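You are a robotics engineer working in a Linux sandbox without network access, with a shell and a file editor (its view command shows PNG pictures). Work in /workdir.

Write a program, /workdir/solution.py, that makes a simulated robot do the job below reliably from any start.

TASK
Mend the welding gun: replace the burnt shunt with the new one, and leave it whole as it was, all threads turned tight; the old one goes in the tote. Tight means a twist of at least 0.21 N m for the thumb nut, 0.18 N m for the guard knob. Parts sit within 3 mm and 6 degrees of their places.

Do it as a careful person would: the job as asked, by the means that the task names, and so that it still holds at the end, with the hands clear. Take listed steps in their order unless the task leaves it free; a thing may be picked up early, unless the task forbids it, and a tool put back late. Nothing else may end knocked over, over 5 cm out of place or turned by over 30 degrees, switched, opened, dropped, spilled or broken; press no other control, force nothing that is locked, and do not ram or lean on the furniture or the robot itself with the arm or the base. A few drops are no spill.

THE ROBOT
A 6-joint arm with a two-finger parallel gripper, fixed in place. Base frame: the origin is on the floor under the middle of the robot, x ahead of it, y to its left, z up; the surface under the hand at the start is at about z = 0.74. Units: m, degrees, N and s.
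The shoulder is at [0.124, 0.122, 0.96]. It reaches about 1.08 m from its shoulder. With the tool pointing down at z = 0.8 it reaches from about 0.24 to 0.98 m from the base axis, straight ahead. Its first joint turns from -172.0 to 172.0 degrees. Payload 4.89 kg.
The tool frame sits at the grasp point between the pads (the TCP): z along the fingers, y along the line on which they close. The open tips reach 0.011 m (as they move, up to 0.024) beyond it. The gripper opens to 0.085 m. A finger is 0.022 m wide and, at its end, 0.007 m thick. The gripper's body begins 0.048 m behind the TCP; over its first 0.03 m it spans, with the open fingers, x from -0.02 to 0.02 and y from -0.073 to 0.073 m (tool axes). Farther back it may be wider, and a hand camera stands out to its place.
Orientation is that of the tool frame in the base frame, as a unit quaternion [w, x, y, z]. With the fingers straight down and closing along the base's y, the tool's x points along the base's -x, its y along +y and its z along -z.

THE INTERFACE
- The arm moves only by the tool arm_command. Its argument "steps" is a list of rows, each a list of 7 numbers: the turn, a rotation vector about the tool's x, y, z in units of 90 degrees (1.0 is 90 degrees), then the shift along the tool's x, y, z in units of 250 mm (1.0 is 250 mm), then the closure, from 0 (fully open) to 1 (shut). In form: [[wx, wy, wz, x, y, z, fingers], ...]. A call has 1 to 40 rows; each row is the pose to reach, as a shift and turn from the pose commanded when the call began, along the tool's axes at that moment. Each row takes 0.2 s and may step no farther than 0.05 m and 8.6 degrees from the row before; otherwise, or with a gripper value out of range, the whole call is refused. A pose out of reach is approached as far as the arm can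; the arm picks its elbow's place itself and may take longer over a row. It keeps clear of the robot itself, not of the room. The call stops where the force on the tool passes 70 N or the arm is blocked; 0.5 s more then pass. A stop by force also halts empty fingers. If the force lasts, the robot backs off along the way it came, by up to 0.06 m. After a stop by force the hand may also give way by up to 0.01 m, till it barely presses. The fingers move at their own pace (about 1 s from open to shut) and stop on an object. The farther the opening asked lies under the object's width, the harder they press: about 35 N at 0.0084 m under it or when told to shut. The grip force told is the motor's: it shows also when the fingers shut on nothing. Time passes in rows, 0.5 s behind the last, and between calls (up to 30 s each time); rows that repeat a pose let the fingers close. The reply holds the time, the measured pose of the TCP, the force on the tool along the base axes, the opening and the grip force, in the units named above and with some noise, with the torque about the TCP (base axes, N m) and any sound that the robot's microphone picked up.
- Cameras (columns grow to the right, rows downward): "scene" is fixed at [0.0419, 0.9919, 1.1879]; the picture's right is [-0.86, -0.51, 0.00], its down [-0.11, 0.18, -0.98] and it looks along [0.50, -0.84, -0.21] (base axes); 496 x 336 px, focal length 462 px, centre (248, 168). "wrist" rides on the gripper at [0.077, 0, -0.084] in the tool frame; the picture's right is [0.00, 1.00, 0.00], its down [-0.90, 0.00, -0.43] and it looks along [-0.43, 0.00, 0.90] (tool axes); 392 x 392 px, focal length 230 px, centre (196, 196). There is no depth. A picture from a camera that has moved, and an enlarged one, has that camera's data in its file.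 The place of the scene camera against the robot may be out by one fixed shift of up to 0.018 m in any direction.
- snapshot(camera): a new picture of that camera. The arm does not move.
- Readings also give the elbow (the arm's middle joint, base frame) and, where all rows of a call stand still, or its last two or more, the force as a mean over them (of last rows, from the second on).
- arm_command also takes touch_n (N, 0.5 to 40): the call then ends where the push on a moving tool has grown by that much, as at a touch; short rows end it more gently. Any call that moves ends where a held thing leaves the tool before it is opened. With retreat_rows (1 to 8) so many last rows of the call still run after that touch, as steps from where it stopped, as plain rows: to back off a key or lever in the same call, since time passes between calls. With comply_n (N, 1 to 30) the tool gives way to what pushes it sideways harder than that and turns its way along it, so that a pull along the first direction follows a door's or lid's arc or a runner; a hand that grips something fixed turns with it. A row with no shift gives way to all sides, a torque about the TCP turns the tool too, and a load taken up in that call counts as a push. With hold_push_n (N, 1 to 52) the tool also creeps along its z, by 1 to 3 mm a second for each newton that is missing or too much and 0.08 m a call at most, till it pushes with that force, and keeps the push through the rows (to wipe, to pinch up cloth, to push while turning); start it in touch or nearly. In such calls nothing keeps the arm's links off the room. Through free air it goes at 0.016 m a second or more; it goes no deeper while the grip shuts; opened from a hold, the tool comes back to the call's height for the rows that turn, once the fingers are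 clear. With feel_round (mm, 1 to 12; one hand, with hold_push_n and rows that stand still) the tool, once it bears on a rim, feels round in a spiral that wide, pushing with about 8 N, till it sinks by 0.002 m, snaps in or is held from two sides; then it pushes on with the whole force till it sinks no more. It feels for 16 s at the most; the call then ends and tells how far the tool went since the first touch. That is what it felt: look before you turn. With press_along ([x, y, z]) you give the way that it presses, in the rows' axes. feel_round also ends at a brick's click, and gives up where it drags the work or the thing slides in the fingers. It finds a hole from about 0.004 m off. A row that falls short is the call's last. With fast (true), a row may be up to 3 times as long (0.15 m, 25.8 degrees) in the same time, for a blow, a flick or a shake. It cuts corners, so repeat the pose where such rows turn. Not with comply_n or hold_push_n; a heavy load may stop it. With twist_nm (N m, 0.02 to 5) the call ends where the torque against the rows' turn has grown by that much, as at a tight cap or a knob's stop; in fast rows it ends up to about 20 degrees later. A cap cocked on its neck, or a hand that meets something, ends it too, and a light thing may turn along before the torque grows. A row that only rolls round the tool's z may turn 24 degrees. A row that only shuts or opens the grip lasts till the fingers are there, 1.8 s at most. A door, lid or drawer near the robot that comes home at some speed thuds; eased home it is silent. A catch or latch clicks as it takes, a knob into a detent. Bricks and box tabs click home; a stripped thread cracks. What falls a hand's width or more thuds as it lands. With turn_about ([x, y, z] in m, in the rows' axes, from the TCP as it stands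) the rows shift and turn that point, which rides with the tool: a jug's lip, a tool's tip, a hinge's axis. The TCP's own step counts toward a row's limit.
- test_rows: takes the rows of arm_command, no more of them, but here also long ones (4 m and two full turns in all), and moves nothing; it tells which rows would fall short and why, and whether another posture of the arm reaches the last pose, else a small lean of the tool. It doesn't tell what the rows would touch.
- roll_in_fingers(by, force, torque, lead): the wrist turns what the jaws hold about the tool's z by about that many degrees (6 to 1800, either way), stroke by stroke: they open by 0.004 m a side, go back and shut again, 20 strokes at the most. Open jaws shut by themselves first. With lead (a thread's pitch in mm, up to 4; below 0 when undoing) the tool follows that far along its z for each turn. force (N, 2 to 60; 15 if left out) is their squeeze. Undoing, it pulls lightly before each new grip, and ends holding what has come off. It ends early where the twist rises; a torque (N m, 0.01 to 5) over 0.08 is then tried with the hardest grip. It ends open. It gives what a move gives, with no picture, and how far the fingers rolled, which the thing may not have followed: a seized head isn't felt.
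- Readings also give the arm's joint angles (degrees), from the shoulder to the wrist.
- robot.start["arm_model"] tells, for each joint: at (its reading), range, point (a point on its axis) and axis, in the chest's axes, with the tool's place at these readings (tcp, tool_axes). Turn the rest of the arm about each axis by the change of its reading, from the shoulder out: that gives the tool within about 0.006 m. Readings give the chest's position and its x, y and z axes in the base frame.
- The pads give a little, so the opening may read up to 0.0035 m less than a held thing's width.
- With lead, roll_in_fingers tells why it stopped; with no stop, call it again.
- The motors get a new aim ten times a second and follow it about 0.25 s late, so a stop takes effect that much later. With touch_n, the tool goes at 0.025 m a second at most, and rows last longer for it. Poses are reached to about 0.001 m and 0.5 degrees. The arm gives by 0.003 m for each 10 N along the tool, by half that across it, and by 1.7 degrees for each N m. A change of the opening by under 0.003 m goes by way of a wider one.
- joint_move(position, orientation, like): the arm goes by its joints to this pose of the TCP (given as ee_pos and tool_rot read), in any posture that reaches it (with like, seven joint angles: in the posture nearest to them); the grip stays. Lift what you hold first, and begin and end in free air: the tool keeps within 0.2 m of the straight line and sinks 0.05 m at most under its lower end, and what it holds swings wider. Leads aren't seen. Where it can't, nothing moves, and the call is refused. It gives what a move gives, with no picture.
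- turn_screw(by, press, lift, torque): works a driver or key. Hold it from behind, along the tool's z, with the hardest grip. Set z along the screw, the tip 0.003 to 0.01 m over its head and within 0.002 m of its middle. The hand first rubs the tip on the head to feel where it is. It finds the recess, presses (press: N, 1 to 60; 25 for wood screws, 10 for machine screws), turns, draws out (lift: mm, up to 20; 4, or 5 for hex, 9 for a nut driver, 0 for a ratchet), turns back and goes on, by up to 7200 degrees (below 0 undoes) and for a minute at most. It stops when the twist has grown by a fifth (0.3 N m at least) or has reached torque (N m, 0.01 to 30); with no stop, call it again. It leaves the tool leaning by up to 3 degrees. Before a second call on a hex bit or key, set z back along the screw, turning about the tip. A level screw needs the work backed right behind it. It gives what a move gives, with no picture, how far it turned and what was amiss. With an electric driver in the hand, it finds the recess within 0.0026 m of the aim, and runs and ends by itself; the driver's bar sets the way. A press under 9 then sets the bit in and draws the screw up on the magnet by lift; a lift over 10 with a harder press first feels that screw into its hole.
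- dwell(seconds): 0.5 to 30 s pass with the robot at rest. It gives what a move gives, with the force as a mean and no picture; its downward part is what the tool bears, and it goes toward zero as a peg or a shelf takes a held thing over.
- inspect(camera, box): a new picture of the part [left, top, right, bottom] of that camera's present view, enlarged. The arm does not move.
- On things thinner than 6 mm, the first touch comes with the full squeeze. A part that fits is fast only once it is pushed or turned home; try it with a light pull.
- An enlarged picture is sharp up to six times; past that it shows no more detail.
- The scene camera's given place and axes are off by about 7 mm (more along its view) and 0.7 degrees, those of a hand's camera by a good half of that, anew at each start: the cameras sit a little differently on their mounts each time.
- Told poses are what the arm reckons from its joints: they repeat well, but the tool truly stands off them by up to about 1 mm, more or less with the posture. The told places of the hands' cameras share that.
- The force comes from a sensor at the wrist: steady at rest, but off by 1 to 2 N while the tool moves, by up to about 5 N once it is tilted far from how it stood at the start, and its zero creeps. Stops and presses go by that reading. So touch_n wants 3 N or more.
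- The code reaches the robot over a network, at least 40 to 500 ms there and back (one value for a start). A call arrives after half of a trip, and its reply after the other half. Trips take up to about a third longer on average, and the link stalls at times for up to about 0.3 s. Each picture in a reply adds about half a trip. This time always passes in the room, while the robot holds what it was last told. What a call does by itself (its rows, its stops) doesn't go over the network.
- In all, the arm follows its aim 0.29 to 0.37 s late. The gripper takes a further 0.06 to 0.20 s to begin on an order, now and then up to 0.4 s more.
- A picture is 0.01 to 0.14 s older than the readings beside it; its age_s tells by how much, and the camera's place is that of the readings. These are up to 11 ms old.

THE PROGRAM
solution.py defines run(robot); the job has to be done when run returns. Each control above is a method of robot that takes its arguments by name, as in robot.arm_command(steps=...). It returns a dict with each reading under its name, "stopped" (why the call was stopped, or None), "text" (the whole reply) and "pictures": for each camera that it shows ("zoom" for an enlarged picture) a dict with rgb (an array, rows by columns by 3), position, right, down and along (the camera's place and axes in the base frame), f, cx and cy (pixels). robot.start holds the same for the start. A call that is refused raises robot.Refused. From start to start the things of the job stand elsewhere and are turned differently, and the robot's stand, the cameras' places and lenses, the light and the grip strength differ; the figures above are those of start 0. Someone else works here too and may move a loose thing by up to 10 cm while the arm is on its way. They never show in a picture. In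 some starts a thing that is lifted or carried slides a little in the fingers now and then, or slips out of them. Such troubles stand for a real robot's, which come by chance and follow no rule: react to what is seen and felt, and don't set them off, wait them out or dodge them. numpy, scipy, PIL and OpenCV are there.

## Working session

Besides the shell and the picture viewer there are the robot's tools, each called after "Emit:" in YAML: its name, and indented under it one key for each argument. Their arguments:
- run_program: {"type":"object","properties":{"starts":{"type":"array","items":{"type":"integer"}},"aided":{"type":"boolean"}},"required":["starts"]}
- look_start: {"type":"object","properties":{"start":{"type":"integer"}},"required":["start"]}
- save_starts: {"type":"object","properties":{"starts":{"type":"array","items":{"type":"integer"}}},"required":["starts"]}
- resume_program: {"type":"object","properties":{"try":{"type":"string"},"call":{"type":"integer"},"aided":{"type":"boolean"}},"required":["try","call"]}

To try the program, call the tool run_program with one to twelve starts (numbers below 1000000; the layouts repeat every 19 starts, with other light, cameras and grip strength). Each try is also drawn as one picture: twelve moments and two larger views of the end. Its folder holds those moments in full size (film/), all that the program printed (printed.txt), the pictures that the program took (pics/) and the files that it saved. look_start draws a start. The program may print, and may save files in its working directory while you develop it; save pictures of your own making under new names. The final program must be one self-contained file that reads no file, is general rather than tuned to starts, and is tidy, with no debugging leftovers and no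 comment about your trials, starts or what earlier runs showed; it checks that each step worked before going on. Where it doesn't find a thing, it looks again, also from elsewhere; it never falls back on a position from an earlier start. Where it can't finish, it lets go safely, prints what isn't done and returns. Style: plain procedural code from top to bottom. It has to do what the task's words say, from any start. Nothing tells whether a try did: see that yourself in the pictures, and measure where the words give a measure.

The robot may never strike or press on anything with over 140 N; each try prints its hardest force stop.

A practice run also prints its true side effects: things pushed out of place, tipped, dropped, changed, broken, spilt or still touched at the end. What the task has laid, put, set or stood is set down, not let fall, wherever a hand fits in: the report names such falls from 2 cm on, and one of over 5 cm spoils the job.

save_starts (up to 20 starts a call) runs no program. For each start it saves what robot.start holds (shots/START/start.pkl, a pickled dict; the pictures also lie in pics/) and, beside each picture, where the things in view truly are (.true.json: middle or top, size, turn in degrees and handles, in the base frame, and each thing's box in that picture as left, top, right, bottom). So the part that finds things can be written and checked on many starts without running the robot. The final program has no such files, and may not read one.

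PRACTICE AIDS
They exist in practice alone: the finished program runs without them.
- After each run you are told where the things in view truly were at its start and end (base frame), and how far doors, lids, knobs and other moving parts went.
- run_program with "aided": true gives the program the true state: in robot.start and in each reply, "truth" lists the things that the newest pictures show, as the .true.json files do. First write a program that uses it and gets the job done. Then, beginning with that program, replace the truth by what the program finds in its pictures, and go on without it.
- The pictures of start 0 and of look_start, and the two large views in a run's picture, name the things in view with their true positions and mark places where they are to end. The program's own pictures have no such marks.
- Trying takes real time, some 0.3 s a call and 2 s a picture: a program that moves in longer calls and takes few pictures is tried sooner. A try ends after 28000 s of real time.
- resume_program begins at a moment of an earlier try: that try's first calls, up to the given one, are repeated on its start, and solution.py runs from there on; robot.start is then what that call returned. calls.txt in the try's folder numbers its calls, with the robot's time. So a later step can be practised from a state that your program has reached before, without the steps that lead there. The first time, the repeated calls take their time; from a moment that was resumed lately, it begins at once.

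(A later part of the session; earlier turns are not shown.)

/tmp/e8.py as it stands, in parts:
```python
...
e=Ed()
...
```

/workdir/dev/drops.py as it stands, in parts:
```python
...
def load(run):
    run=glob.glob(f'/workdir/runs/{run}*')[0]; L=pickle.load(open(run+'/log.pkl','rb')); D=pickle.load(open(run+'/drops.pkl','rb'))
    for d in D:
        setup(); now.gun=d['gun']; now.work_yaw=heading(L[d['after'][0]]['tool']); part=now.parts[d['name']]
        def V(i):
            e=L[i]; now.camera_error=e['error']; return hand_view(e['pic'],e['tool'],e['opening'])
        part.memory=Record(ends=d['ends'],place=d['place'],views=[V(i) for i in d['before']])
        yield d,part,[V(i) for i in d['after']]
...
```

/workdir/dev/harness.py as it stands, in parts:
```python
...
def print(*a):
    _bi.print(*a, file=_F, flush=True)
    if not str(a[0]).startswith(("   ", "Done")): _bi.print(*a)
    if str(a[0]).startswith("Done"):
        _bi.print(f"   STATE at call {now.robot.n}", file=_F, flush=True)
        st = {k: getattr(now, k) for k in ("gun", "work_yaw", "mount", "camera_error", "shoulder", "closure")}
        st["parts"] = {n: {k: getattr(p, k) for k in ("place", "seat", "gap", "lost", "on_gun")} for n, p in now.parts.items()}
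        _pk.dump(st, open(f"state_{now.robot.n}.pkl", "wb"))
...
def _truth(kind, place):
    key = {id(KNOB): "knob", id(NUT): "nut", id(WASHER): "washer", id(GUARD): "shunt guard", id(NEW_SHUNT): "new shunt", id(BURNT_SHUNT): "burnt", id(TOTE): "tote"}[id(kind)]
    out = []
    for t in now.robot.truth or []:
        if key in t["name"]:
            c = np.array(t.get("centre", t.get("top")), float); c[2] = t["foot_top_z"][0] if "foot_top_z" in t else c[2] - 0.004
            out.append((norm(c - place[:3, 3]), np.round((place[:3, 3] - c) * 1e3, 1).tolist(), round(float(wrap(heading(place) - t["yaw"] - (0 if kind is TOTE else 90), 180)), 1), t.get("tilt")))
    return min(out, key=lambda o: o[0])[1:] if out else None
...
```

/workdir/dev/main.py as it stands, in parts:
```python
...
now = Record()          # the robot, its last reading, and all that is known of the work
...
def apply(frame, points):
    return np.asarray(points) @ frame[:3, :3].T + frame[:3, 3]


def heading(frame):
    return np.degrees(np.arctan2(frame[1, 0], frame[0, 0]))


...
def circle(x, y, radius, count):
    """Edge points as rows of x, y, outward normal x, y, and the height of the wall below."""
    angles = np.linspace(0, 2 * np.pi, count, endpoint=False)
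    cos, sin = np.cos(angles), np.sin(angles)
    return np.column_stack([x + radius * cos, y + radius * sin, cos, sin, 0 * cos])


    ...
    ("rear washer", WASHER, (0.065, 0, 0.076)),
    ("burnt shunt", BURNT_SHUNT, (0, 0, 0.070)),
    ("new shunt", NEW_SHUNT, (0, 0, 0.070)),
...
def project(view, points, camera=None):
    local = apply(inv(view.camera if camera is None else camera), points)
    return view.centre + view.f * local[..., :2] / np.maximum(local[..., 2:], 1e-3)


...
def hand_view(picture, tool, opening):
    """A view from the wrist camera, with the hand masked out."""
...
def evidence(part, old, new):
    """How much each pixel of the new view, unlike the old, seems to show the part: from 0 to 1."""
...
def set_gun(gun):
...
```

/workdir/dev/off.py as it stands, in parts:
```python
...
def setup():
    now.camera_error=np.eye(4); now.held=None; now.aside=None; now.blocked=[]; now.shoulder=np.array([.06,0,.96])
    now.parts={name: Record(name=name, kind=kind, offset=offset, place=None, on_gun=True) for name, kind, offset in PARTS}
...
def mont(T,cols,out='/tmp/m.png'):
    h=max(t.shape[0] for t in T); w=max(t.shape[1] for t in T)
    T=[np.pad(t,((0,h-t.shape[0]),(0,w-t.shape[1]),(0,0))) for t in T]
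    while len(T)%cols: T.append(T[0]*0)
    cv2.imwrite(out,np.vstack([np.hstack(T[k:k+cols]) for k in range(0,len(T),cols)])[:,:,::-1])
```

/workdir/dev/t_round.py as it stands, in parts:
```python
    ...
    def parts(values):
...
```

```bash
cd /workdir; for s in 25 26 27; do echo "=== $s"; grep -v "^   #" runs/036_start$s/log.txt | grep -v "^   @\|STATE\|CAL\|^Done\|EXAM\|HOLD" | cut -c1-190 | head -60; done
```

```text
=== 25
DROP knob at [-0.238  0.081  0.073] tilt 86
   POINTS knob [[-0.189, -0.093, 0.005], [-0.19, 0.279, 0.005], [-0.184, 0.249, 0.05]] TRUE [([-0.189, 0.284, 0.011], -112, 0)]
   LOCATE knob ([-0.189, 0.284, 0.012], [0.0, 0.0, 180.0]) TRUE [([-0.189, 0.284, 0.011], -112, 0)] t 616.8
RESULT ok knob dt 79 true tilt 0
DROP new shunt at [-0.211 -0.212  0.084] tilt 79
   POINTS new shunt [] TRUE [([-0.205, -0.263, 0.016], 161, 90)]
   LOCATE new shunt None TRUE [([-0.205, -0.263, 0.016], 161, 90)] t 800.7
Trying again: the fingers met something beside the new shunt.
   POINTS new shunt [[-0.055, -0.322, 0.02], [-0.055, -0.352, 0.005], [-0.061, -0.292, 0.035]] TRUE [([-0.205, -0.263, 0.016], 161, 90)]
   SILH ([-0.063, -0.324, 0.022], [1.0, -0.0, 92.0])
   LOCATE new shunt ([-0.063, -0.324, 0.022], [1.0, -0.0, 92.0]) TRUE [([-0.205, -0.263, 0.016], 161, 90)] t 902.5
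   FETCH new shunt merit -0.0205 ease -0.0019 tcp [-0.06, -0.393, 0.028] h 92 up [-0.24, -0.02, -0.97] w 0.05 awk 11 stance up [-0.07, 0.0, -1.0]
   POINTS new shunt [[-0.175, 0.28, 0.025], [-0.202, 0.295, 0.02], [-0.148, 0.265, 0.02]] TRUE [([-0.205, -0.263, 0.016], 161, 90)]
   SILH ([-0.169, 0.274, 0.042], [-4.0, -3.0, 141.0])
   LOCATE new shunt ([-0.169, 0.274, 0.042], [-4.0, -3.0, 141.0]) TRUE [([-0.205, -0.263, 0.016], 161, 90)] t 1038.1
   FETCH new shunt merit 0.0083 ease 0.0096 tcp [-0.169, 0.273, 0.057] h -129 up [0.0, 0.04, -1.0] w 0.062 awk 10 stance up [0.0, 0.0, -1.0]
Trying again: the new shunt is not found standing level.
   POINTS new shunt [[-0.175, 0.28, 0.025], [-0.202, 0.295, 0.025], [-0.148, 0.265, 0.02]] TRUE [([-0.205, -0.263, 0.016], 161, 90)]
   SILH ([-0.168, 0.274, 0.031], [-4.0, -2.0, 140.0])
   LOCATE new shunt ([-0.168, 0.274, 0.031], [-4.0, -2.0, 140.0]) TRUE [([-0.205, -0.263, 0.016], 161, 90)] t 1166.5
   FETCH new shunt merit 0.0082 ease 0.0095 tcp [-0.169, 0.272, 0.056] h 139 up [0.0, 0.07, -1.0] w 0.05 awk 10 stance up [0.0, 0.0, -1.0]
Trying again: the new shunt is not found standing level.
   POINTS new shunt [[-0.169, 0.286, 0.025], [-0.196, 0.301, 0.025], [-0.142, 0.271, 0.02]] TRUE [([-0.205, -0.263, 0.016], 161, 90)]
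   SILH ([-0.161, 0.281, 0.036], [-5.0, -2.0, 141.0])
   LOCATE new shunt ([-0.161, 0.281, 0.036], [-5.0, -2.0, 141.0]) TRUE [([-0.205, -0.263, 0.016], 161, 90)] t 1294.0
   FETCH new shunt merit 0.0074 ease 0.0087 tcp [-0.162, 0.279, 0.061] h -39 up [0.0, -0.09, -1.0] w 0.05 awk 10 stance up [0.0, 0.0, -1.0]
RESULT FAIL new shunt the new shunt is not found standing level
DROP knob at [-0.267 -0.043  0.075] tilt 82
   POINTS knob [[-0.189, -0.093, 0.005], [-0.252, -0.106, 0.005], [0.09, -0.03, 0.08]] TRUE [([-0.251, -0.106, 0.011], 38, 180)]
   LOCATE knob ([0.074, -0.052, 0.083], [111.0, 0.0, -90.0]) TRUE [([-0.251, -0.106, 0.011], 38, 180)] t 1594.0
   FETCH knob merit -0.0025 ease 0.006 tcp [0.067, -0.055, 0.097] h -178 up [-0.23, 0.24, -0.94] w 0.048 awk 52 stance up [0.87, 0.0, -0.5]
Trying again: the knob is not found standing level.
   POINTS knob [[-0.189, -0.093, 0.005], [-0.252, -0.106, 0.005], [0.09, 0.045, 0.075]] TRUE [([-0.251, -0.106, 0.011], 38, 180)]
   LOCATE knob None TRUE [([-0.251, -0.106, 0.011], 38, 180)] t 1914.3
Trying again: the knob is not found standing level.
   POINTS knob [[-0.189, -0.093, 0.005], [-0.252, -0.106, 0.005], [0.132, 0.0, 0.02]] TRUE [([-0.251, -0.106, 0.011], 38, 180)]
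   LOCATE knob None TRUE [([-0.251, -0.106, 0.011], 38, 180)] t 2203.2
Trying again: the knob is not found standing level.
   POINTS knob [[-0.189, -0.093, 0.005], [-0.252, -0.103, 0.005], [0.075, -0.027, 0.105]] TRUE [([-0.251, -0.106, 0.011], 38, 180)]
   LOCATE knob ([0.072, -0.049, 0.088], [111.0, 0.0, -90.0]) TRUE [([-0.251, -0.106, 0.011], 38, 180)] t 2472.0
   FETCH knob merit -0.0052 ease 0.0055 tcp [0.062, -0.052, 0.103] h -2 up [0.49, -0.24, -0.84] w 0.048 awk 54 stance up [-0.59, 0.0, -0.81]
RESULT FAIL knob the knob is not found standing level
=== 26
DROP knob at [-0.26  -0.175  0.087] tilt 77
   POINTS knob [[-0.187, -0.092, 0.005], [-0.219, -0.29, 0.015], [-0.211, -0.26, 0.075]] TRUE [([-0.217, -0.293, 0.013], 64, 47)]
   LOCATE knob None TRUE [([-0.217, -0.293, 0.013], 64, 47)] t 593.2
Trying again: the fingers shut to 0 mm, which is not the knob.
   POINTS knob [[0.103, 0.046, 0.065], [0.128, -0.06, 0.04], [0.075, 0.031, 0.105]] TRUE [([-0.217, -0.293, 0.013], 64, 47)]
   LOCATE knob ([-0.177, -0.002, 0.064], [0.0, 0.0, -180.0]) TRUE [([-0.217, -0.293, 0.013], 64, 47)] t 717.2
Trying again: the fingers shut to 0 mm, which is not the knob.
   POINTS knob [[0.139, -0.061, 0.015], [0.109, -0.048, 0.06], [0.056, 0.014, 0.135]] TRUE [([-0.217, -0.293, 0.013], 64, 47)]
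   LOCATE knob ([0.051, 0.003, 0.13], [0.0, 0.0, 180.0]) TRUE [([-0.217, -0.293, 0.013], 64, 47)] t 777.8
Trying again: the fingers shut to 0 mm, which is not the knob.
   POINTS knob [[0.099, -0.048, 0.07]] TRUE [([-0.217, -0.293, 0.013], 64, 47)]
   LOCATE knob ([0.052, 0.0, 0.129], [0.0, 0.0, 180.0]) TRUE [([-0.217, -0.293, 0.013], 64, 47)] t 825.6
RESULT FAIL knob the fingers shut to 0 mm, which is not the knob
DROP front nut at [-0.045  0.006  0.106] tilt 0
   POINTS front nut [[-0.059, 0.002, 0.105], [-0.292, -0.037, 0.005], [-0.088, -0.002, 0.14]] TRUE [([-0.066, 0.0, 0.102], -21, 0)]
   LOCATE front nut ([-0.065, 0.0, 0.099], [0.0, 0.0, -180.0]) TRUE [([-0.066, 0.0, 0.102], -21, 0)] t 921.8
RESULT ok front nut dt 62 true tilt 0
DROP front washer at [-0.221 -0.203  0.11 ] tilt 87
   POINTS front washer [[-0.169, 0.021, 0.005], [-0.279, -0.212, 0.02], [0.088, -0.036, 0.095]] TRUE [([-0.284, -0.233, 0.005], 108, 180)]
   LOCATE front washer ([-0.284, -0.233, 0.005], [0.0, 0.0, -180.0]) TRUE [([-0.284, -0.233, 0.005], 108, 180)] t 1066.3
RESULT ok front washer dt 69 true tilt 180
DROP front washer at [-0.104 -0.009  0.105] tilt 0
   POINTS front washer [[-0.205, 0.013, 0.005], [-0.167, -0.0, 0.005], [0.101, -0.038, 0.07]] TRUE [([-0.205, 0.011, 0.005], -162, 0)]
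   LOCATE front washer ([-0.205, 0.01, 0.005], [0.0, 0.0, -180.0]) TRUE [([-0.205, 0.011, 0.005], -162, 0)] t 1188.8
RESULT ok front washer dt 66 true tilt 0
DROP front washer at [-0.078 -0.003  0.105] tilt 0
   POINTS front washer [[-0.198, -0.015, 0.005], [-0.166, 0.0, 0.005], [0.094, -0.044, 0.075]] TRUE [([-0.194, -0.017, 0.005], -123, 0)]
   LOCATE front washer ([-0.194, -0.017, 0.005], [0.0, 0.0, -180.0]) TRUE [([-0.194, -0.017, 0.005], -123, 0)] t 1321.6
RESULT ok front washer dt 56 true tilt 0
DROP new shunt at [-0.243 -0.189  0.104] tilt 84
   POINTS new shunt [] TRUE [([-0.249, -0.17, 0.021], 18, 0)]
   LOCATE new shunt None TRUE [([-0.249, -0.17, 0.021], 18, 0)] t 1470.0
RESULT ok new shunt dt 76 true tilt 0
Trying again: the new shunt slipped out of the fingers.
   POINTS new shunt [[-0.248, -0.17, 0.035], [-0.204, -0.156, 0.005], [-0.18, -0.136, 0.025]] TRUE [([-0.247, -0.17, 0.021], 19, 0)]
   SILH ([-0.242, -0.171, 0.023], [-5.0, 1.0, 21.0])
   LOCATE new shunt ([-0.247, -0.171, 0.022], [0.0, 0.0, -161.0]) TRUE [([-0.247, -0.17, 0.021], 19, 0)] t 1548.1
DROP guard at [-0.043  0.022  0.15 ] tilt 0
   POINTS guard [[-0.166, 0.061, 0.065], [-0.136, 0.053, 0.075], [-0.196, 0.07, 0.045]] TRUE [([-0.16, 0.06, 0.062], -5, 36)]
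   SILH ([-0.161, 0.056, 0.055], [19.0, -20.0, -17.0])
   LOCATE guard ([-0.161, 0.056, 0.055], [19.0, -20.0, -17.0]) TRUE [([-0.16, 0.06, 0.062], -5, 36)] t 1680.4
   FETCH guard merit 0.0081 ease 0.01 tcp [-0.137, 0.045, 0.076] h 166 up [-0.23, 0.31, -0.92] w 0.074 awk 10 stance up [0.0, 0.0, -1.0]
   POINTS guard [[-0.271, 0.14, 0.03], [-0.256, 0.168, 0.005], [-0.288, 0.115, 0.025]] TRUE [([-0.27, 0.142, 0.016], 61, 0)]
   SILH ([-0.272, 0.14, 0.023], [-20.0, -0.0, 61.0])
   LOCATE guard ([-0.27, 0.142, 0.016], [0.0, 0.0, -119.0]) TRUE [([-0.27, 0.142, 0.016], 61, 0)] t 1782.2
RESULT ok guard dt 164 true tilt 0
DROP front nut at [-0.135 -0.064  0.104] tilt 0
   POINTS front nut [[-0.198, -0.058, 0.005], [-0.191, -0.09, 0.005], [-0.213, -0.111, 0.005]] TRUE [([-0.198, -0.061, 0.009], 102, 180), ([0.065, 0.0, 0.095], 0, 0)]
   LOCATE front nut ([-0.198, -0.061, 0.007], [1.0, 0.0, -53.0]) TRUE [([-0.198, -0.061, 0.009], 102, 180), ([0.065, 0.0, 0.095], 0, 0)] t 1984.1
   FETCH front nut merit 0.0075 ease 0.0095 tcp [-0.198, -0.061, 0.023] h -143 up [0.0, 0.0, -1.0] w 0.0474 awk 10 stance up [0.0, 0.0, -1.0]
   POINTS front nut [[-0.189, -0.141, 0.005], [-0.187, -0.041, 0.01], [-0.204, -0.113, 0.08]] TRUE [([-0.188, -0.14, 0.009], 4, 180), ([0.065, 0.0, 0.095], 0, 0)]
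   LOCATE front nut ([-0.189, -0.14, 0.007], [0.0, 0.0, -152.0]) TRUE [([-0.188, -0.14, 0.009], 4, 180), ([0.065, 0.0, 0.095], 0, 0)] t 2150.9
RESULT ok front nut dt 322 true tilt 179
RESULT upside-down nut: the front nut does not go onto its stud
Trying again: the front nut is not where it was.
   POINTS front nut [] TRUE [([-0.191, -0.14, 0.009], -18, 180), ([0.065, 0.0, 0.095], 0, 0)]
   LOCATE front nut ([-0.192, -0.14, 0.007], [3.0, 0.0, -167.0]) TRUE [([-0.191, -0.14, 0.009], -18, 180), ([0.065, 0.0, 0.095], 0, 0)] t 2440.2
   FETCH front nut merit 0.0081 ease 0.0095 tcp [-0.192, -0.14, 0.022] h 103 up [0.0, -0.0, -1.0] w 0.0474 awk 10 stance up [0.0, 0.0, -1.0]
   POINTS front nut [[-0.27, -0.058, 0.005], [-0.194, -0.117, 0.005], [-0.275, -0.088, 0.07]] TRUE [([-0.269, -0.061, 0.009], -7, 180)]
   LOCATE front nut ([-0.269, -0.061, 0.007], [5.0, 0.0, -36.0]) TRUE [([-0.269, -0.061, 0.009], -7, 180)] t 2602.2
=== 27
DROP front nut at [-0.128 -0.072  0.106] tilt 0
   POINTS front nut [[-0.129, -0.003, 0.005], [-0.166, -0.094, 0.005], [-0.146, -0.117, 0.005]] TRUE [([-0.129, -0.003, 0.009], -162, 180), ([0.065, -0.0, 0.095], 0, 0)]
   LOCATE front nut ([-0.129, -0.003, 0.007], [1.0, 0.0, -16.0]) TRUE [([-0.129, -0.003, 0.009], -162, 180), ([0.065, -0.0, 0.095], 0, 0)] t 664.2
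   FETCH front nut merit 0.0033 ease 0.0079 tcp [-0.136, -0.003, 0.023] h 179 up [0.0, 0.02, -1.0] w 0.0474 awk 10 stance up [0.0, 0.0, -1.0]
Trying again: the front nut is not found standing level.
   POINTS front nut [[-0.155, 0.078, 0.005], [-0.166, -0.094, 0.005], [-0.159, 0.048, 0.05]] TRUE [([-0.155, 0.075, 0.009], -164, 180), ([0.065, -0.0, 0.095], 0, 0)]
   LOCATE front nut ([-0.155, 0.075, 0.007], [4.0, 0.0, -18.0]) TRUE [([-0.155, 0.075, 0.009], -164, 180), ([0.065, -0.0, 0.095], 0, 0)] t 982.1
   FETCH front nut merit 0.0068 ease 0.0097 tcp [-0.155, 0.074, 0.024] h 162 up [0.0, 0.06, -1.0] w 0.0474 awk 10 stance up [0.0, 0.0, -1.0]
   POINTS front nut [[-0.17, -0.118, 0.01], [-0.174, -0.088, 0.055], [-0.147, 0.097, 0.01]] TRUE [([-0.17, -0.12, 0.01], 153, 177), ([0.065, -0.0, 0.095], 0, 0)]
   LOCATE front nut ([-0.17, -0.12, 0.007], [1.0, 0.0, -97.0]) TRUE [([-0.17, -0.12, 0.01], 153, 177), ([0.065, -0.0, 0.095], 0, 0)] t 1158.9
   FETCH front nut merit 0.0078 ease 0.0099 tcp [-0.17, -0.12, 0.023] h 173 up [0.0, 0.0, -1.0] w 0.0474 awk 10 stance up [0.0, 0.0, -1.0]
   POINTS front nut [[-0.072, -0.322, 0.07], [-0.05, -0.288, 0.005], [-0.156, -0.305, 0.05]] TRUE [([-0.17, -0.12, 0.009], 100, 180), ([0.065, -0.0, 0.095], 0, 0)]
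   LOCATE front nut ([-0.17, -0.12, 0.007], [4.0, 0.0, -30.0]) TRUE [([-0.17, -0.12, 0.009], 100, 180), ([0.065, -0.0, 0.095], 0, 0)] t 1336.7
   FETCH front nut merit 0.008 ease 0.0093 tcp [-0.17, -0.12, 0.022] h -120 up [0.0, 0.0, -1.0] w 0.0474 awk 10 stance up [0.0, 0.0, -1.0]
   POINTS front nut [[-0.08, -0.309, 0.09], [-0.076, -0.338, 0.025], [-0.122, -0.292, 0.105]] TRUE [([-0.172, -0.12, 0.009], -19, 180), ([0.065, -0.0, 0.095], 0, 0)]
   LOCATE front nut ([-0.172, -0.12, 0.007], [2.0, 0.0, -153.0]) TRUE [([-0.172, -0.12, 0.009], -19, 180), ([0.065, -0.0, 0.095], 0, 0)] t 1510.7
   FETCH front nut merit 0.0078 ease 0.0095 tcp [-0.172, -0.12, 0.022] h 117 up [0.0, 0.0, -1.0] w 0.0474 awk 10 stance up [0.0, 0.0, -1.0]
Trying again: the front nut is not found standing level.
   POINTS front nut [[0.292, -0.101, 0.115], [0.328, -0.103, 0.095], [0.261, -0.103, 0.135]] TRUE [([-0.171, -0.121, 0.009], -15, 180), ([0.065, -0.0, 0.095], 0, 0)]
   LOCATE front nut ([-0.171, -0.121, 0.007], [4.0, 0.0, -7.0]) TRUE [([-0.171, -0.121, 0.009], -15, 180), ([0.065, -0.0, 0.095], 0, 0)] t 1678.8
   FETCH front nut merit 0.0079 ease 0.0092 tcp [-0.171, -0.121, 0.022] h 83 up [0.0, -0.0, -1.0] w 0.0474 awk 10 stance up [0.0, 0.0, -1.0]
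   POINTS front nut [[-0.042, -0.33, 0.01], [-0.072, -0.368, 0.025], [-0.102, -0.262, 0.1]] TRUE [([-0.171, -0.12, 0.009], 22, 180), ([0.065, -0.0, 0.095], 0, 0)]
   LOCATE front nut ([-0.171, -0.12, 0.007], [4.0, 0.0, -22.0]) TRUE [([-0.171, -0.12, 0.009], 22, 180), ([0.065, -0.0, 0.095], 0, 0)] t 1850.2
   FETCH front nut merit 0.0079 ease 0.0092 tcp [-0.171, -0.12, 0.022] h -112 up [0.0, -0.0, -1.0] w 0.0474 awk 10 stance up [0.0, 0.0, -1.0]
   POINTS front nut [[-0.023, 0.118, 0.05], [-0.004, 0.141, 0.02], [-0.04, 0.093, 0.08]] TRUE [([-0.17, -0.12, 0.009], -106, 180), ([0.065, -0.0, 0.095], 0, 0)]
   LOCATE front nut ([-0.17, -0.12, 0.007], [5.0, 0.0, -6.0]) TRUE [([-0.17, -0.12, 0.009], -106, 180), ([0.065, -0.0, 0.095], 0, 0)] t 2022.6
   FETCH front nut merit 0.0079 ease 0.0092 tcp [-0.17, -0.12, 0.022] h 84 up [0.0, 0.0, -1.0] w 0.0474 awk 10 stance up [0.0, 0.0, -1.0]
   POINTS front nut [[-0.04, -0.357, 0.005], [-0.157, -0.287, 0.08], [-0.153, -0.317, 0.035]] TRUE [([-0.17, -0.12, 0.009], -70, 180), ([0.065, -0.0, 0.095], 0, 0)]
   LOCATE front nut ([-0.17, -0.12, 0.007], [3.0, 0.0, -155.0]) TRUE [([-0.17, -0.12, 0.009], -70, 180), ([0.065, -0.0, 0.095], 0, 0)] t 2215.6
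   FETCH front nut merit 0.008 ease 0.0095 tcp [-0.17, -0.12, 0.022] h 115 up [0.0, 0.0, -1.0] w 0.0474 awk 10 stance up [0.0, 0.0, -1.0]
Trying again: the front nut is not found standing level.
   POINTS front nut [[-0.061, -0.315, 0.05], [-0.157, -0.296, 0.075], [-0.044, -0.341, 0.005]] TRUE [([-0.17, -0.12, 0.009], -66, 180), ([0.065, -0.0, 0.095], 0, 0)]
   LOCATE front nut ([-0.17, -0.12, 0.007], [5.0, 0.0, -28.0]) TRUE [([-0.17, -0.12, 0.009], -66, 180), ([0.065, -0.0, 0.095], 0, 0)] t 2410.8
   FETCH front nut merit 0.0079 ease 0.0092 tcp [-0.17, -0.12, 0.022] h -118 up [0.0, 0.0, -1.0] w 0.0474 awk 10 stance up [0.0, 0.0, -1.0]
   POINTS front nut [[-0.042, 0.111, 0.08], [-0.023, 0.135, 0.045], [0.385, -0.111, 0.055]] TRUE [([-0.17, -0.12, 0.009], 173, 180), ([0.065, -0.0, 0.095], 0, 0)]
   LOCATE front nut ([-0.17, -0.119, 0.007], [6.0, 0.0, -26.0]) TRUE [([-0.17, -0.12, 0.009], 173, 180), ([0.065, -0.0, 0.095], 0, 0)] t 2609.8
   FETCH front nut merit 0.0079 ease 0.0092 tcp [-0.17, -0.119, 0.022] h -116 up [0.0, 0.0, -1.0] w 0.0474 awk 10 stance up [0.0, 0.0, -1.0]
   POINTS front nut [[-0.15, -0.327, 0.005], [0.344, -0.105, 0.085], [0.312, -0.103, 0.105]] TRUE [([-0.171, -0.118, 0.009], 49, 179), ([0.065, -0.0, 0.095], 0, 0)]
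   LOCATE front nut ([-0.171, -0.118, 0.007], [5.0, 0.0, -6.0]) TRUE [([-0.171, -0.118, 0.009], 49, 179), ([0.065, -0.0, 0.095], 0, 0)] t 2809.2
   FETCH front nut merit 0.0079 ease 0.0092 tcp [-0.171, -0.118, 0.022] h 84 up [0.0, -0.0, -1.0] w 0.0474 awk 10 stance up [0.0, 0.0, -1.0]
   POINTS front nut [[-0.121, -0.331, 0.025], [-0.051, -0.359, 0.005], [-0.083, -0.331, 0.035]] TRUE [([-0.17, -0.12, 0.009], 85, 180), ([0.065, -0.0, 0.095], 0, 0)]
   LOCATE front nut ([-0.17, -0.12, 0.007], [6.0, 0.0, -26.0]) TRUE [([-0.17, -0.12, 0.009], 85, 180), ([0.065, -0.0, 0.095], 0, 0)] t 2992.6
   FETCH front nut merit 0.0079 ease 0.0092 tcp [-0.17, -0.12, 0.022] h -116 up [0.0, 0.0, -1.0] w 0.0474 awk 10 stance up [0.0, 0.0, -1.0]
RESULT FAIL front nut the front nut is not found standing level
```

```bash
cd /workdir; for s in 28 29 30; do echo "=== $s"; grep -v "^   #" runs/036_start$s/log.txt | grep -v "^   @\|STATE\|CAL\|^Done\|EXAM\|HOLD" | cut -c1-190 | head -50; done
```

```text
=== 28
DROP front nut at [-0.271 -0.084  0.161] tilt 87
   POINTS front nut [[-0.074, 0.3, 0.005], [0.103, -0.045, 0.07], [0.096, 0.042, 0.08]] TRUE [([-0.294, -0.051, 0.008], -154, 0), ([0.065, 0.001, 0.094], 0, 0)]
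   LOCATE front nut None TRUE [([0.065, 0.001, 0.094], 0, 0)] t 676.8
RESULT ok front nut dt 177 true tilt 1
DROP guard at [-0.26   0.1    0.153] tilt 60
   POINTS guard [[-0.231, 0.127, 0.025], [-0.25, 0.104, 0.02], [-0.212, 0.151, 0.02]] TRUE [([-0.229, 0.13, 0.015], 55, 0)]
   SILH ([-0.226, 0.129, 0.023], [-20.0, 0.0, 55.0])
   LOCATE guard ([-0.228, 0.129, 0.016], [0.0, 0.0, -125.0]) TRUE [([-0.229, 0.13, 0.015], 55, 0)] t 847.5
RESULT ok guard dt 69 true tilt 0
DROP knob at [-0.26  -0.063  0.098] tilt 77
   POINTS knob [[-0.23, -0.092, 0.005], [0.105, 0.027, 0.065], [0.133, 0.042, 0.03]] TRUE [([-0.231, -0.09, 0.01], -71, 180)]
   LOCATE knob None TRUE [([-0.231, -0.09, 0.01], -71, 180)] t 1090.8
Trying again: the knob is not found standing level.
   POINTS knob [[-0.232, -0.09, 0.005], [0.101, 0.023, 0.07], [0.128, 0.038, 0.035]] TRUE [([-0.231, -0.09, 0.01], -71, 180)]
   LOCATE knob None TRUE [([-0.231, -0.09, 0.01], -71, 180)] t 1340.2
Trying again: the knob is not found standing level.
   POINTS knob [[-0.232, -0.09, 0.005], [0.02, -0.003, 0.14], [0.044, 0.016, 0.105]] TRUE [([-0.231, -0.09, 0.01], -71, 180)]
   LOCATE knob None TRUE [([-0.231, -0.09, 0.01], -71, 180)] t 1583.8
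Trying again: the knob is not found standing level.
   POINTS knob [[-0.232, -0.09, 0.005], [0.111, 0.033, 0.06], [0.143, 0.031, 0.02]] TRUE [([-0.231, -0.09, 0.01], -71, 180)]
   LOCATE knob None TRUE [([-0.231, -0.09, 0.01], -71, 180)] t 1818.8
RESULT FAIL knob the knob is not found standing level
DROP new shunt at [-0.248 -0.179  0.089] tilt 85
   POINTS new shunt [[0.069, 0.036, 0.075], [0.099, 0.032, 0.05], [0.114, 0.004, 0.02]] TRUE [([-0.213, -0.24, 0.015], 11, 90)]
   SILH ([0.078, 0.003, 0.046], [-97.0, -26.0, 73.0])
   LOCATE new shunt ([0.078, 0.003, 0.046], [-97.0, -26.0, 73.0]) TRUE [([-0.213, -0.24, 0.015], 11, 90)] t 2091.7
   FETCH new shunt merit -0.0341 ease -0.0206 tcp [0.106, 0.034, 0.077] h -112 up [0.26, -0.11, -0.96] w 0.024 awk 72 stance up [0.0, 0.41, -0.91]
Trying again: the new shunt is not found standing level.
   POINTS new shunt [[0.067, 0.038, 0.08], [0.095, 0.023, 0.035], [0.112, -0.002, 0.01]] TRUE [([-0.213, -0.24, 0.015], 11, 90)]
   SILH ([0.067, 0.031, 0.074], [-105.0, 60.0, -15.0])
   LOCATE new shunt ([0.067, 0.031, 0.074], [-105.0, 60.0, -15.0]) TRUE [([-0.213, -0.24, 0.015], 11, 90)] t 2217.8
   FETCH new shunt merit -0.0038 ease 0.0093 tcp [0.041, 0.014, 0.121] h 100 up [0.23, 0.48, -0.85] w 0.05 awk 69 stance up [0.87, 0.0, -0.5]
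Trying again: the new shunt is not found standing level.
   POINTS new shunt [[0.067, 0.038, 0.075], [0.097, 0.034, 0.05], [0.112, 0.006, 0.02]] TRUE [([-0.213, -0.24, 0.015], 11, 90)]
   SILH ([0.065, 0.035, 0.076], [-100.0, 60.0, 2.0])
   LOCATE new shunt ([0.065, 0.035, 0.076], [-100.0, 60.0, 2.0]) TRUE [([-0.213, -0.24, 0.015], 11, 90)] t 2334.1
   FETCH new shunt merit -0.0018 ease 0.0089 tcp [0.043, 0.015, 0.123] h -76 up [0.0, -0.49, -0.87] w 0.05 awk 51 stance up [-0.87, 0.0, -0.5]
Trying again: the new shunt is not found standing level.
   POINTS new shunt [[0.086, 0.032, 0.045], [0.101, 0.004, 0.015], [0.126, -0.013, 0.005]] TRUE [([-0.213, -0.24, 0.015], 11, 90)]
   SILH ([0.11, -0.043, 0.025], [-95.0, 4.0, 89.0])
   LOCATE new shunt ([0.11, -0.043, 0.025], [-95.0, 4.0, 89.0]) TRUE [([-0.213, -0.24, 0.015], 11, 90)] t 2442.3
   FETCH new shunt merit -0.0402 ease -0.0333 tcp [0.098, -0.042, 0.035] h -180 up [-0.24, -0.06, -0.97] w 0.062 awk 36 stance up [0.87, 0.0, -0.5]
RESULT FAIL new shunt the new shunt is not found standing level
=== 29
DROP knob at [-0.243 -0.045  0.1  ] tilt 73
   POINTS knob [[-0.124, -0.138, 0.01], [-0.182, -0.093, 0.005], [-0.12, -0.108, 0.055]] TRUE [([-0.124, -0.134, 0.016], -102, 90)]
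   LOCATE knob None TRUE [([-0.124, -0.134, 0.016], -102, 90)] t 621.4
Trying again: the knob is not found standing level.
   POINTS knob [[-0.124, -0.138, 0.01], [-0.182, -0.093, 0.005], [-0.129, -0.108, 0.085]] TRUE [([-0.124, -0.134, 0.016], -102, 90)]
   LOCATE knob None TRUE [([-0.124, -0.134, 0.016], -102, 90)] t 857.4
Trying again: the knob is not found standing level.
   POINTS knob [[-0.122, -0.136, 0.005], [-0.182, -0.093, 0.005], [-0.127, -0.106, 0.085]] TRUE [([-0.124, -0.134, 0.016], -102, 90)]
   LOCATE knob None TRUE [([-0.124, -0.134, 0.016], -102, 90)] t 1093.7
Trying again: the knob is not found standing level.
   POINTS knob [[-0.127, -0.136, 0.015], [-0.182, -0.093, 0.005], [-0.105, -0.115, 0.005]] TRUE [([-0.124, -0.134, 0.016], -102, 90)]
   LOCATE knob None TRUE [([-0.124, -0.134, 0.016], -102, 90)] t 1335.8
=== 30
DROP front nut at [-0.264 -0.018  0.083] tilt 72
   POINTS front nut [[-0.215, 0.074, 0.01], [-0.289, 0.025, 0.005], [-0.313, 0.002, 0.015]] TRUE [([-0.215, 0.069, 0.014], 74, 90), ([0.064, 0.0, 0.095], 0, 0)]
   LOCATE front nut ([-0.214, 0.069, 0.014], [88.0, 0.0, 164.0]) TRUE [([-0.215, 0.069, 0.014], 74, 90), ([0.064, 0.0, 0.095], 0, 0)] t 666.9
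   FETCH front nut merit 0.0055 ease 0.0096 tcp [-0.212, 0.078, 0.025] h -106 up [0.71, -0.0, -0.71] w 0.0474 awk 21 stance up [-0.53, 0.0, -0.85]
   POINTS front nut [[-0.293, 0.005, 0.01], [-0.216, 0.094, 0.01], [-0.289, 0.035, 0.005]] TRUE [([-0.293, 0.002, 0.009], -57, 0), ([0.064, 0.0, 0.095], 0, 0)]
   LOCATE front nut ([-0.292, 0.002, 0.009], [0.0, 0.0, 180.0]) TRUE [([-0.293, 0.002, 0.009], -57, 0), ([0.064, 0.0, 0.095], 0, 0)] t 781.0
RESULT ok front nut dt 269 true tilt 1
DROP guard at [-0.072 -0.181  0.15 ] tilt 0
   POINTS guard [[-0.087, -0.292, 0.005], [-0.057, -0.296, 0.005], [-0.117, -0.296, 0.01]] TRUE [([-0.086, -0.306, 0.016], -176, 180)]
   SILH ([-0.089, -0.309, 0.023], [-174.0, 1.0, 3.0])
   LOCATE guard ([-0.089, -0.309, 0.023], [-174.0, 1.0, 3.0]) TRUE [([-0.086, -0.306, 0.016], -176, 180)] t 917.6
   FETCH guard merit -0.0061 ease 0.0059 tcp [-0.159, -0.313, 0.03] h -7 up [0.86, -0.11, -0.5] w 0.074 awk 74 stance up [-0.87, 0.0, -0.5]
   POINTS guard [[-0.14, -0.298, 0.025], [-0.155, -0.271, 0.02], [-0.123, -0.324, 0.005]] TRUE [([-0.139, -0.298, 0.016], -65, 0)]
   SILH ([-0.141, -0.299, 0.023], [21.0, -0.0, 115.0])
   LOCATE guard ([-0.139, -0.299, 0.017], [0.0, 0.0, 115.0]) TRUE [([-0.139, -0.298, 0.016], -65, 0)] t 1048.4
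RESULT ok guard dt 206 true tilt 0
DROP guard at [-0.004 -0.01   0.15 ] tilt 0
   POINTS guard [[-0.041, -0.147, 0.095], [-0.037, -0.083, 0.04], [-0.013, -0.102, 0.015]] TRUE [([-0.032, -0.114, 0.064], -179, 150)]
   SILH ([-0.033, -0.118, 0.065], [164.0, 17.0, -5.0])
   LOCATE guard ([-0.033, -0.118, 0.065], [164.0, 17.0, -5.0]) TRUE [([-0.032, -0.114, 0.064], -179, 150)] t 1204.2
   FETCH guard merit -0.0149 ease 0.0098 tcp [-0.095, -0.11, 0.094] h -173 up [-0.45, -0.26, -0.85] w 0.074 awk 180 stance up [0.0, 0.0, -1.0]
   POINTS guard [[-0.129, -0.313, 0.005], [-0.144, -0.285, 0.005], [-0.11, -0.336, 0.005]] TRUE [([-0.131, -0.315, 0.016], 118, 180)]
   SILH ([-0.134, -0.315, 0.023], [174.0, 3.0, 119.0])
   LOCATE guard ([-0.134, -0.315, 0.023], [174.0, 3.0, 119.0]) TRUE [([-0.131, -0.315, 0.016], 118, 180)] t 1320.4
   FETCH guard merit -0.0018 ease 0.0099 tcp [-0.101, -0.377, 0.033] h 129 up [0.86, 0.11, -0.5] w 0.074 awk 72 stance up [-0.87, 0.0, -0.5]
   POINTS guard [[-0.147, -0.296, 0.03], [-0.162, -0.269, 0.02], [-0.126, -0.318, 0.005]] TRUE [([-0.144, -0.297, 0.016], 123, 0)]
   SILH ([-0.145, -0.298, 0.023], [-18.0, -1.0, -58.0])
   LOCATE guard ([-0.143, -0.298, 0.017], [0.0, 0.0, 123.0]) TRUE [([-0.144, -0.297, 0.016], 123, 0)] t 1440.5
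RESULT ok guard dt 308 true tilt 0
DROP guard at [-0.026 -0.065  0.15 ] tilt 0
   POINTS guard [[-0.026, -0.136, 0.075], [-0.035, -0.166, 0.08], [-0.009, -0.111, 0.045]] TRUE [([-0.024, -0.142, 0.068], -109, 28)]
   SILH ([-0.022, -0.141, 0.059], [3.0, 12.0, 71.0])
   LOCATE guard ([-0.022, -0.141, 0.059], [3.0, 12.0, 71.0]) TRUE [([-0.024, -0.142, 0.068], -109, 28)] t 1587.6
   FETCH guard merit -0.0074 ease -0.0033 tcp [-0.009, -0.107, 0.064] h -110 up [0.0, 0.06, -1.0] w 0.074 awk 11 stance up [-0.07, 0.0, -1.0]
Trying again: the guard slipped out of the fingers.
   POINTS guard [[-0.131, -0.319, 0.03], [-0.146, -0.291, 0.025], [-0.114, -0.344, 0.015]] TRUE [([-0.13, -0.317, 0.016], 119, 0)]
   SILH ([-0.133, -0.317, 0.022], [-5.0, 3.0, 120.0])
   LOCATE guard ([-0.129, -0.318, 0.017], [0.0, 0.0, 119.0]) TRUE [([-0.13, -0.317, 0.016], 119, 0)] t 1703.8
RESULT ok guard dt 190 true tilt 0
DROP guard at [-0.23  -0.286  0.156] tilt 67
   POINTS guard [] TRUE [([-0.078, 0.014, -0.724], 77, 0)]
   LOCATE guard None TRUE [([-0.078, 0.014, -0.724], 77, 0)] t 1874.0
Trying again: the guard is not found standing level.
   POINTS guard [] TRUE [([-0.078, 0.014, -0.724], 77, 0)]
   LOCATE guard None TRUE [([-0.078, 0.014, -0.724], 77, 0)] t 1939.7
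Trying again: the guard is not found standing level.
   POINTS guard [] TRUE [([-0.078, 0.014, -0.724], 77, 0)]
   LOCATE guard None TRUE [([-0.078, 0.014, -0.724], 77, 0)] t 2015.4
Trying again: the guard is not found standing level.
   POINTS guard [] TRUE [([-0.078, 0.014, -0.724], 77, 0)]
```

```bash
cd /workdir; ls runs | tr '\n' ' '; echo; grep -H "slipped out" runs/*/log.txt runs/*/printed.txt 2>/dev/null | grep -v printed | cut -c1-150; ls runs/*/drops.pkl | wc -l; du -sh runs; df -h /workdir | tail -1
```

```text
002_start0 003_start0 004_start0 005_start0 006_start0 007_start0 008_start0 009_start0 010_start0 011_start0 012_start1 012_start10 012_start15 012_start17 012_start18 012_start3 012_start4 012_start5 012_start6 012_start9 013_start0 014_start0 015_start0 016_start0 017_start0 018_start0 019_start0 020_start0 021_start0 022_start0 023_start0 024_start0 025_start0 026_start0 027_start0 028_start0 029_start15 029_start18 029_start4 029_start7 030_start0 030_start15 030_start5 030_start7 031_start1 031_start7 031_start8 031_start9 032_start1 033_start1 034_start1 035_start10 035_start11 035_start12 035_start13 035_start14 035_start2 035_start3 035_start6 036_start19 036_start20 036_start21 036_start22 036_start23 036_start24 036_start25 036_start26 036_start27 036_start28 036_start29 036_start30 
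runs/029_start15/log.txt:Trying again: the front washer slipped out of the fingers.
runs/029_start15/log.txt:Trying again: the front washer slipped out of the fingers.
runs/030_start0/log.txt:Trying again: the new shunt slipped out of the fingers.
runs/030_start15/log.txt:Trying again: the front washer slipped out of the fingers.
runs/030_start5/log.txt:Trying again: the guard slipped out of the fingers.
runs/031_start8/log.txt:Trying again: the front washer slipped out of the fingers.
runs/035_start11/log.txt:Trying again: the rear washer slipped out of the fingers.
runs/035_start11/log.txt:Trying again: the guard slipped out of the fingers.
runs/035_start13/log.txt:Trying again: the knob slipped out of the fingers.
runs/035_start3/log.txt:Trying again: the rear nut slipped out of the fingers.
runs/035_start3/log.txt:Trying again: the front washer slipped out of the fingers.
runs/035_start3/log.txt:Trying again: the front washer slipped out of the fingers.
runs/035_start3/log.txt:Trying again: the front nut slipped out of the fingers.
runs/035_start6/log.txt:Trying again: the front nut slipped out of the fingers.
runs/036_start19/log.txt:Trying again: the front nut slipped out of the fingers.
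runs/036_start19/log.txt:Trying again: the front nut slipped out of the fingers.
runs/036_start19/log.txt:natural the guard slipped out of the fingers
runs/036_start19/log.txt:Trying again: the front nut slipped out of the fingers.
runs/036_start20/log.txt:natural the front nut slipped out of the fingers
runs/036_start21/log.txt:Trying again: the guard slipped out of the fingers.
runs/036_start24/log.txt:Trying again: the new shunt slipped out of the fingers.
runs/036_start26/log.txt:Trying again: the new shunt slipped out of the fingers.
runs/036_start30/log.txt:Trying again: the guard slipped out of the fingers.
24
5.9G	runs
/dev/vda        252G  7.3G   74G   9% /
```

```bash
cd /workdir/dev; cat stats.py | head -40; cat show.py; ls; nproc; free -m
```

```text
import re,glob,sys,collections,numpy as np
S=collections.defaultdict(list)
for pat in sys.argv[1:]:
  for f in glob.glob(f'/workdir/runs/{pat}*/log.txt'):
    for l in open(f):
        m=re.match(r'\s+@(\d+) (.+?) (OK|NONE) r([\d.]+) free=(\w+) score([\d.]+) sup([\d.]+) vis([\d.]+) merit([\d.]+) next[\d.]+ at.* tl([\d.]+) err\(\[(.*?)\], (.*?), (.*?)\)',l)
        if not m: continue
        e=np.array(eval('['+m[11]+']')); tt=m[13]
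        good=np.linalg.norm(e[:2])<5 and (abs(e[2])<6 or 'tote' in m[2]) and (tt=='None' or float(tt)<12 or (float(tt)>168 and ('nut' in m[2] or 'washer' in m[2])))
        r=float(m[4]); name=m[2] if 'shunt' in m[2] else m[2].split()[-1]
        S[name,'far' if r>0.2 else 'lvl' if r==0.025 else 'seat' if r==0.006 else 'near',good].append((float(m[9]),f.split('/')[-2][:3]+'s'+f.split('/')[-2][9:]+'@'+m[1],e[2],float(m[10])))
for k in sorted(S):
    v=sorted(S[k],reverse=not k[2]); z=[x[2] for x in v]
    print(k,len(v),[x[:2] for x in v[:3]],'median',v[len(v)//2][0],*(('dz',min(z),max(z),'tilt',max(x[3] for x in v)) if k[2] else ()))
# show.py run cols scale idx...
import sys
from off import *
setup(); run=glob.glob(f'/workdir/runs/{sys.argv[1]}*')[0]; L=pickle.load(open(run+'/log.pkl','rb')); T=[]
idx=[]
for a in sys.argv[4:]:
    idx+= list(range(int(a.split('-')[0]),min(len(L),int(a.split('-')[1])+1))) if '-' in a else [int(a)]
sc=float(sys.argv[3])
for i in idx:
    e=L[i]; now.camera_error=e['error']; v=hand_view(e['pic'],e['tool'],e['opening']); v.seen[:]=1
    im=draw(v,getattr(M,e['fits'][0][0]),e['fits'][0][1],sc) if e['fits'] else draw(v,sc=sc)
    im=im.copy(); cv2.putText(im,f"@{i} #{e['n']}",(3,12),0,0.45,(0,255,0)); T.append(im)
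mont(T,int(sys.argv[2]))
base.py
build.sh
cal2.py
drop_lib.py
drops.py
e1.py
e2.py
e3.py
e4.py
ed.py
ex1.py
ex10.py
ex11.py
ex2.py
ex3.py
ex4.py
ex5.py
ex6.py
ex7.py
ex8.py
ex9.py
exp1.py
exp2.py
exp3.py
exp4.py
expA.py
expB.py
expC.py
geo.py
harness.py
lay.py
lm.py
main.py
main_v1.py
main_v2.py
main_v3.py
meas.py
meas2.py
mkexp.py
mont.py
off.py
parktest.py
refit.py
resume.py
show.py
stats.py
t1.py
t2.py
t3.py
t4.py
t5.py
t6.py
t7.py
t_edge.py
t_fk.py
t_plan.py
t_round.py
2
               total        used        free      shared  buff/cache   available
Mem:            3984         347        3281          13         591        3637
Swap:              0           0           0
```

```bash
cd /workdir/dev; cat > mkset.py <<'EOF'
# gather all drops/exams into compact per-case pickles
import os
from off import *
os.makedirs('/tmp/set',exist_ok=True)
def key(n): return {"knob": "knob", "guard": "shunt guard", "burnt shunt": "burnt", "new shunt": "new shunt"}.get(n, n.split()[-1])
def slim(e): return dict(pic=e['pic'],tool=e['tool'],opening=e['opening'],error=e['error'])
rows=[]
for run in sorted(glob.glob('/workdir/runs/03[2-9]*')+glob.glob('/workdir/runs/0[4-9]*')):
    if not os.path.exists(run+'/drops.pkl'): continue
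    tag=run.split('/')[-1].replace('_start','s')
    if glob.glob(f'/tmp/set/d_{tag}_*'): continue
    try: L=pickle.load(open(run+'/log.pkl','rb'))
    except Exception as ex: print(tag,'bad',ex); continue
    D=pickle.load(open(run+'/drops.pkl','rb'))
    for k,d in enumerate(D):
        if max(d['after'])>=len(L) or 'ends' not in d: continue
        d=dict(d); d['before']=[slim(L[i]) for i in d['before']]; d['idx']=d['after']; d['after']=[slim(L[i]) for i in d['after']]
        pickle.dump(d,open(f'/tmp/set/d_{tag}_{k:02d}.pkl','wb'))
    if os.path.exists(run+'/exams.pkl'):
        for k,d in enumerate(pickle.load(open(run+'/exams.pkl','rb'))):
            if max(d['views'])>=len(L): continue
            d=dict(d); d['idx']=d['views']; d['views']=[slim(L[i]) for i in d['views']]
            pickle.dump(d,open(f'/tmp/set/e_{tag}_{k:02d}.pkl','wb'))
    print(tag,len(L),len(D))
EOF
python mkset.py; ls /tmp/set | grep -c ^d_; ls /tmp/set | grep -c ^e_; du -sh /tmp/set
```

```text
032s1 133 9
033s1 27 3
034s1 154 10
035s10 129 2
035s11 350 16
035s12 149 4
035s13 155 7
035s14 175 4
035s2 230 9
035s3 403 19
035s6 142 4
036s19 550 23
036s20 410 13
036s21 222 11
036s22 338 10
036s23 292 13
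036s24 372 12
036s25 340 10
036s26 574 26
036s27 377 13
036s28 360 10
036s29 212 4
036s30 420 17
240
355
1.3G	/tmp/set
```

```bash
cd /workdir/dev; cat > ds.py <<'EOF'
from off import *
def key(n): return {"knob": "knob", "guard": "shunt guard", "burnt shunt": "burnt", "new shunt": "new shunt"}.get(n, n.split()[-1])
def V(e):
    now.camera_error=e['error']; v=hand_view(e['pic'],e['tool'],e['opening']); v.tool=e['tool']; return v
def case(f):
    d=pickle.load(open(f,'rb')); setup(); now.gun=d['gun']; part=now.parts[d['name']]
    d['tag']=f.split('/')[-1][2:-4]
    d['true']=[t for t in d['truth'] or [] if key(d['name']) in t['name'] and 'centre' in t]
    if 'before' in d:
        now.work_yaw=heading(d['after'][0]['tool'])
        part.memory=Record(ends=d['ends'],place=d['place'],views=[V(e) for e in d['before']])
        views=[V(e) for e in d['after']]
    else:
        views=[V(e) for e in d['views']]; now.work_yaw=heading(d['views'][0]['tool'])
    set_gun(now.gun) if False else None
    return d,part,views
def G(p): return np.round(apply(inv(now.gun),p),3).tolist()
def files(kind,pat=''): return sorted(glob.glob(f'/tmp/set/{kind}_*{pat}*.pkl'))
EOF
cat > l1.py <<'EOF'
from ds import *
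last=None
for f in files('d'):
    d,part,views=case(f)
    if not d['true']: print(d['tag'],d['name'],'no truth'); continue
    sig=(d['tag'][:6],d['name'],[np.round(t['centre'],2).tolist() for t in d['true']])
    if sig==last: continue
    last=sig
    pts=[g[:3,3] for g in d['guesses']]
    best=min([(norm(p[:2]-np.array(t['centre'][:2])),k) for k,p in enumerate(pts) for t in d['true']] or [(9,9)])
    moved=min(norm(d['place'][:2,3]-t['centre'][:2]) for t in d['true'])
    lim=0.015 if part.kind.is_round else 0.06
    if best[0]>lim or best[1]>0: print(d['tag'],d['name'],'rank',best[1] if best[0]<lim else 'MISS','moved %.3f'%moved,[(G(t['centre']),t.get('tilt')) for t in d['true']],len(views))
EOF
python l1.py
```

```text
035s3_04 front washer rank MISS moved 0.012 [([-0.154, -0.116, 0.005], 0), ([0.066, -0.0, 0.081], 0)] 4
035s3_08 knob rank MISS moved 0.101 [([-0.238, -0.031, 0.011], 0)] 4
035s6_00 front washer rank MISS moved 0.002 [([-0.171, 0.001, 0.005], 0)] 4
035s6_01 rear nut rank 1 moved 0.007 [([-0.199, 0.121, 0.009], 0), ([-0.192, 0.246, 0.014], 90)] 4
035s6_02 front nut rank MISS moved 0.125 [([-0.192, 0.246, 0.014], 90)] 4
036s19_02 front washer rank MISS moved 0.178 [([-0.273, -0.146, 0.005], 0)] 4
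036s19_03 knob rank 2 moved 0.221 [([-0.263, 0.089, 0.016], 90)] 4
036s19_08 front nut rank MISS moved 0.007 [([-0.196, 0.116, 0.012], 42)] 4
036s19_21 front nut rank MISS moved 0.001 [([-0.19, 0.12, 0.009], 180), ([0.065, 0.001, 0.095], 0)] 4
036s20_00 new shunt rank 1 moved 0.299 [([0.002, 0.031, 0.057], 170)] 4
036s20_05 guard rank 2 moved 0.223 [([-0.072, 0.035, 0.092], 30)] 4
036s20_07 front nut rank MISS moved 0.011 [([-0.189, -0.251, 0.015], 90), ([0.065, 0.0, 0.096], 0)] 4
036s21_05 knob rank MISS moved 0.168 [([-0.339, -0.045, 0.016], 90)] 4
036s22_05 front washer rank 1 moved 0.139 [([-0.17, -0.019, 0.006], 0), ([0.066, 0.001, 0.082], 0)] 4
036s22_06 new shunt rank MISS moved 0.433 [([-0.253, -0.072, 0.017], 90)] 4
036s23_06 guard rank 1 moved 0.070 [([-0.103, -0.385, 0.016], 180)] 4
036s23_09 front washer rank MISS moved 0.001 [([-0.169, 0.0, 0.005], 0)] 4
036s24_00 knob rank MISS moved 1.938 [([-0.912, 1.599, -0.725], 90)] 4
036s24_06 new shunt rank MISS moved 0.396 [([-0.252, -0.281, 0.015], 90)] 4
036s24_09 guard rank MISS moved 0.000 [([-0.01, 0.32, 0.015], 0)] 4
036s25_00 knob rank 1 moved 0.403 [([-0.189, 0.284, 0.011], 0)] 4
036s25_01 new shunt rank MISS moved 0.552 [([-0.205, -0.263, 0.016], 90)] 4
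036s25_06 knob rank 1 moved 0.063 [([-0.251, -0.106, 0.011], 180)] 4
036s26_00 knob rank 1 moved 0.175 [([-0.217, -0.293, 0.013], 47)] 4
036s26_05 front washer rank MISS moved 0.259 [([-0.284, -0.233, 0.005], 180)] 4
036s26_08 new shunt rank MISS moved 0.559 [([-0.249, -0.17, 0.021], 0)] 4
036s28_00 front nut rank MISS moved 0.321 [([-0.294, -0.051, 0.008], 0), ([0.065, 0.001, 0.094], 0)] 4
036s28_06 new shunt rank MISS moved 0.648 [([-0.213, -0.24, 0.015], 90)] 4
036s30_04 guard rank 2 moved 0.227 [([-0.032, -0.114, 0.064], 150)] 4
036s30_09 guard rank MISS moved 0.338 [([-0.078, 0.014, -0.724], 0)] 4
036s30_13 knob rank 1 moved 0.331 [([-0.138, 0.208, 0.011], 180)] 4
```

```bash
cd /workdir/dev; cat > l2.py <<'EOF'
import sys
from ds import *
T=[]
for tag in sys.argv[1:]:
    d,part,views=case(f'/tmp/set/d_{tag}.pkl')
    maps=[evidence(part,o,n) for o,n in zip(part.memory.views,views)]
    for v in views:
        im=np.clip(v.image,0,255).astype('u1').copy()
        for t in d['true']:
            x,y=project(v,np.array(t['centre'])); cv2.circle(im,(int(x),int(y)),22,(255,0,255),1)
        cv2.putText(im,tag+' '+d['name'],(3,14),0,0.5,(0,255,0)); T.append(cv2.resize(im,None,fx=.62,fy=.62,interpolation=cv2.INTER_AREA))
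    for m in maps: T.append(cv2.resize(np.dstack([m*255]*3).astype('u1'),None,fx=.62,fy=.62,interpolation=cv2.INTER_AREA))
mont(T,8)
EOF
python l2.py 035s3_08 035s6_02 036s19_02 036s21_05 036s26_05 036s28_00
```

```text
(no output)
```

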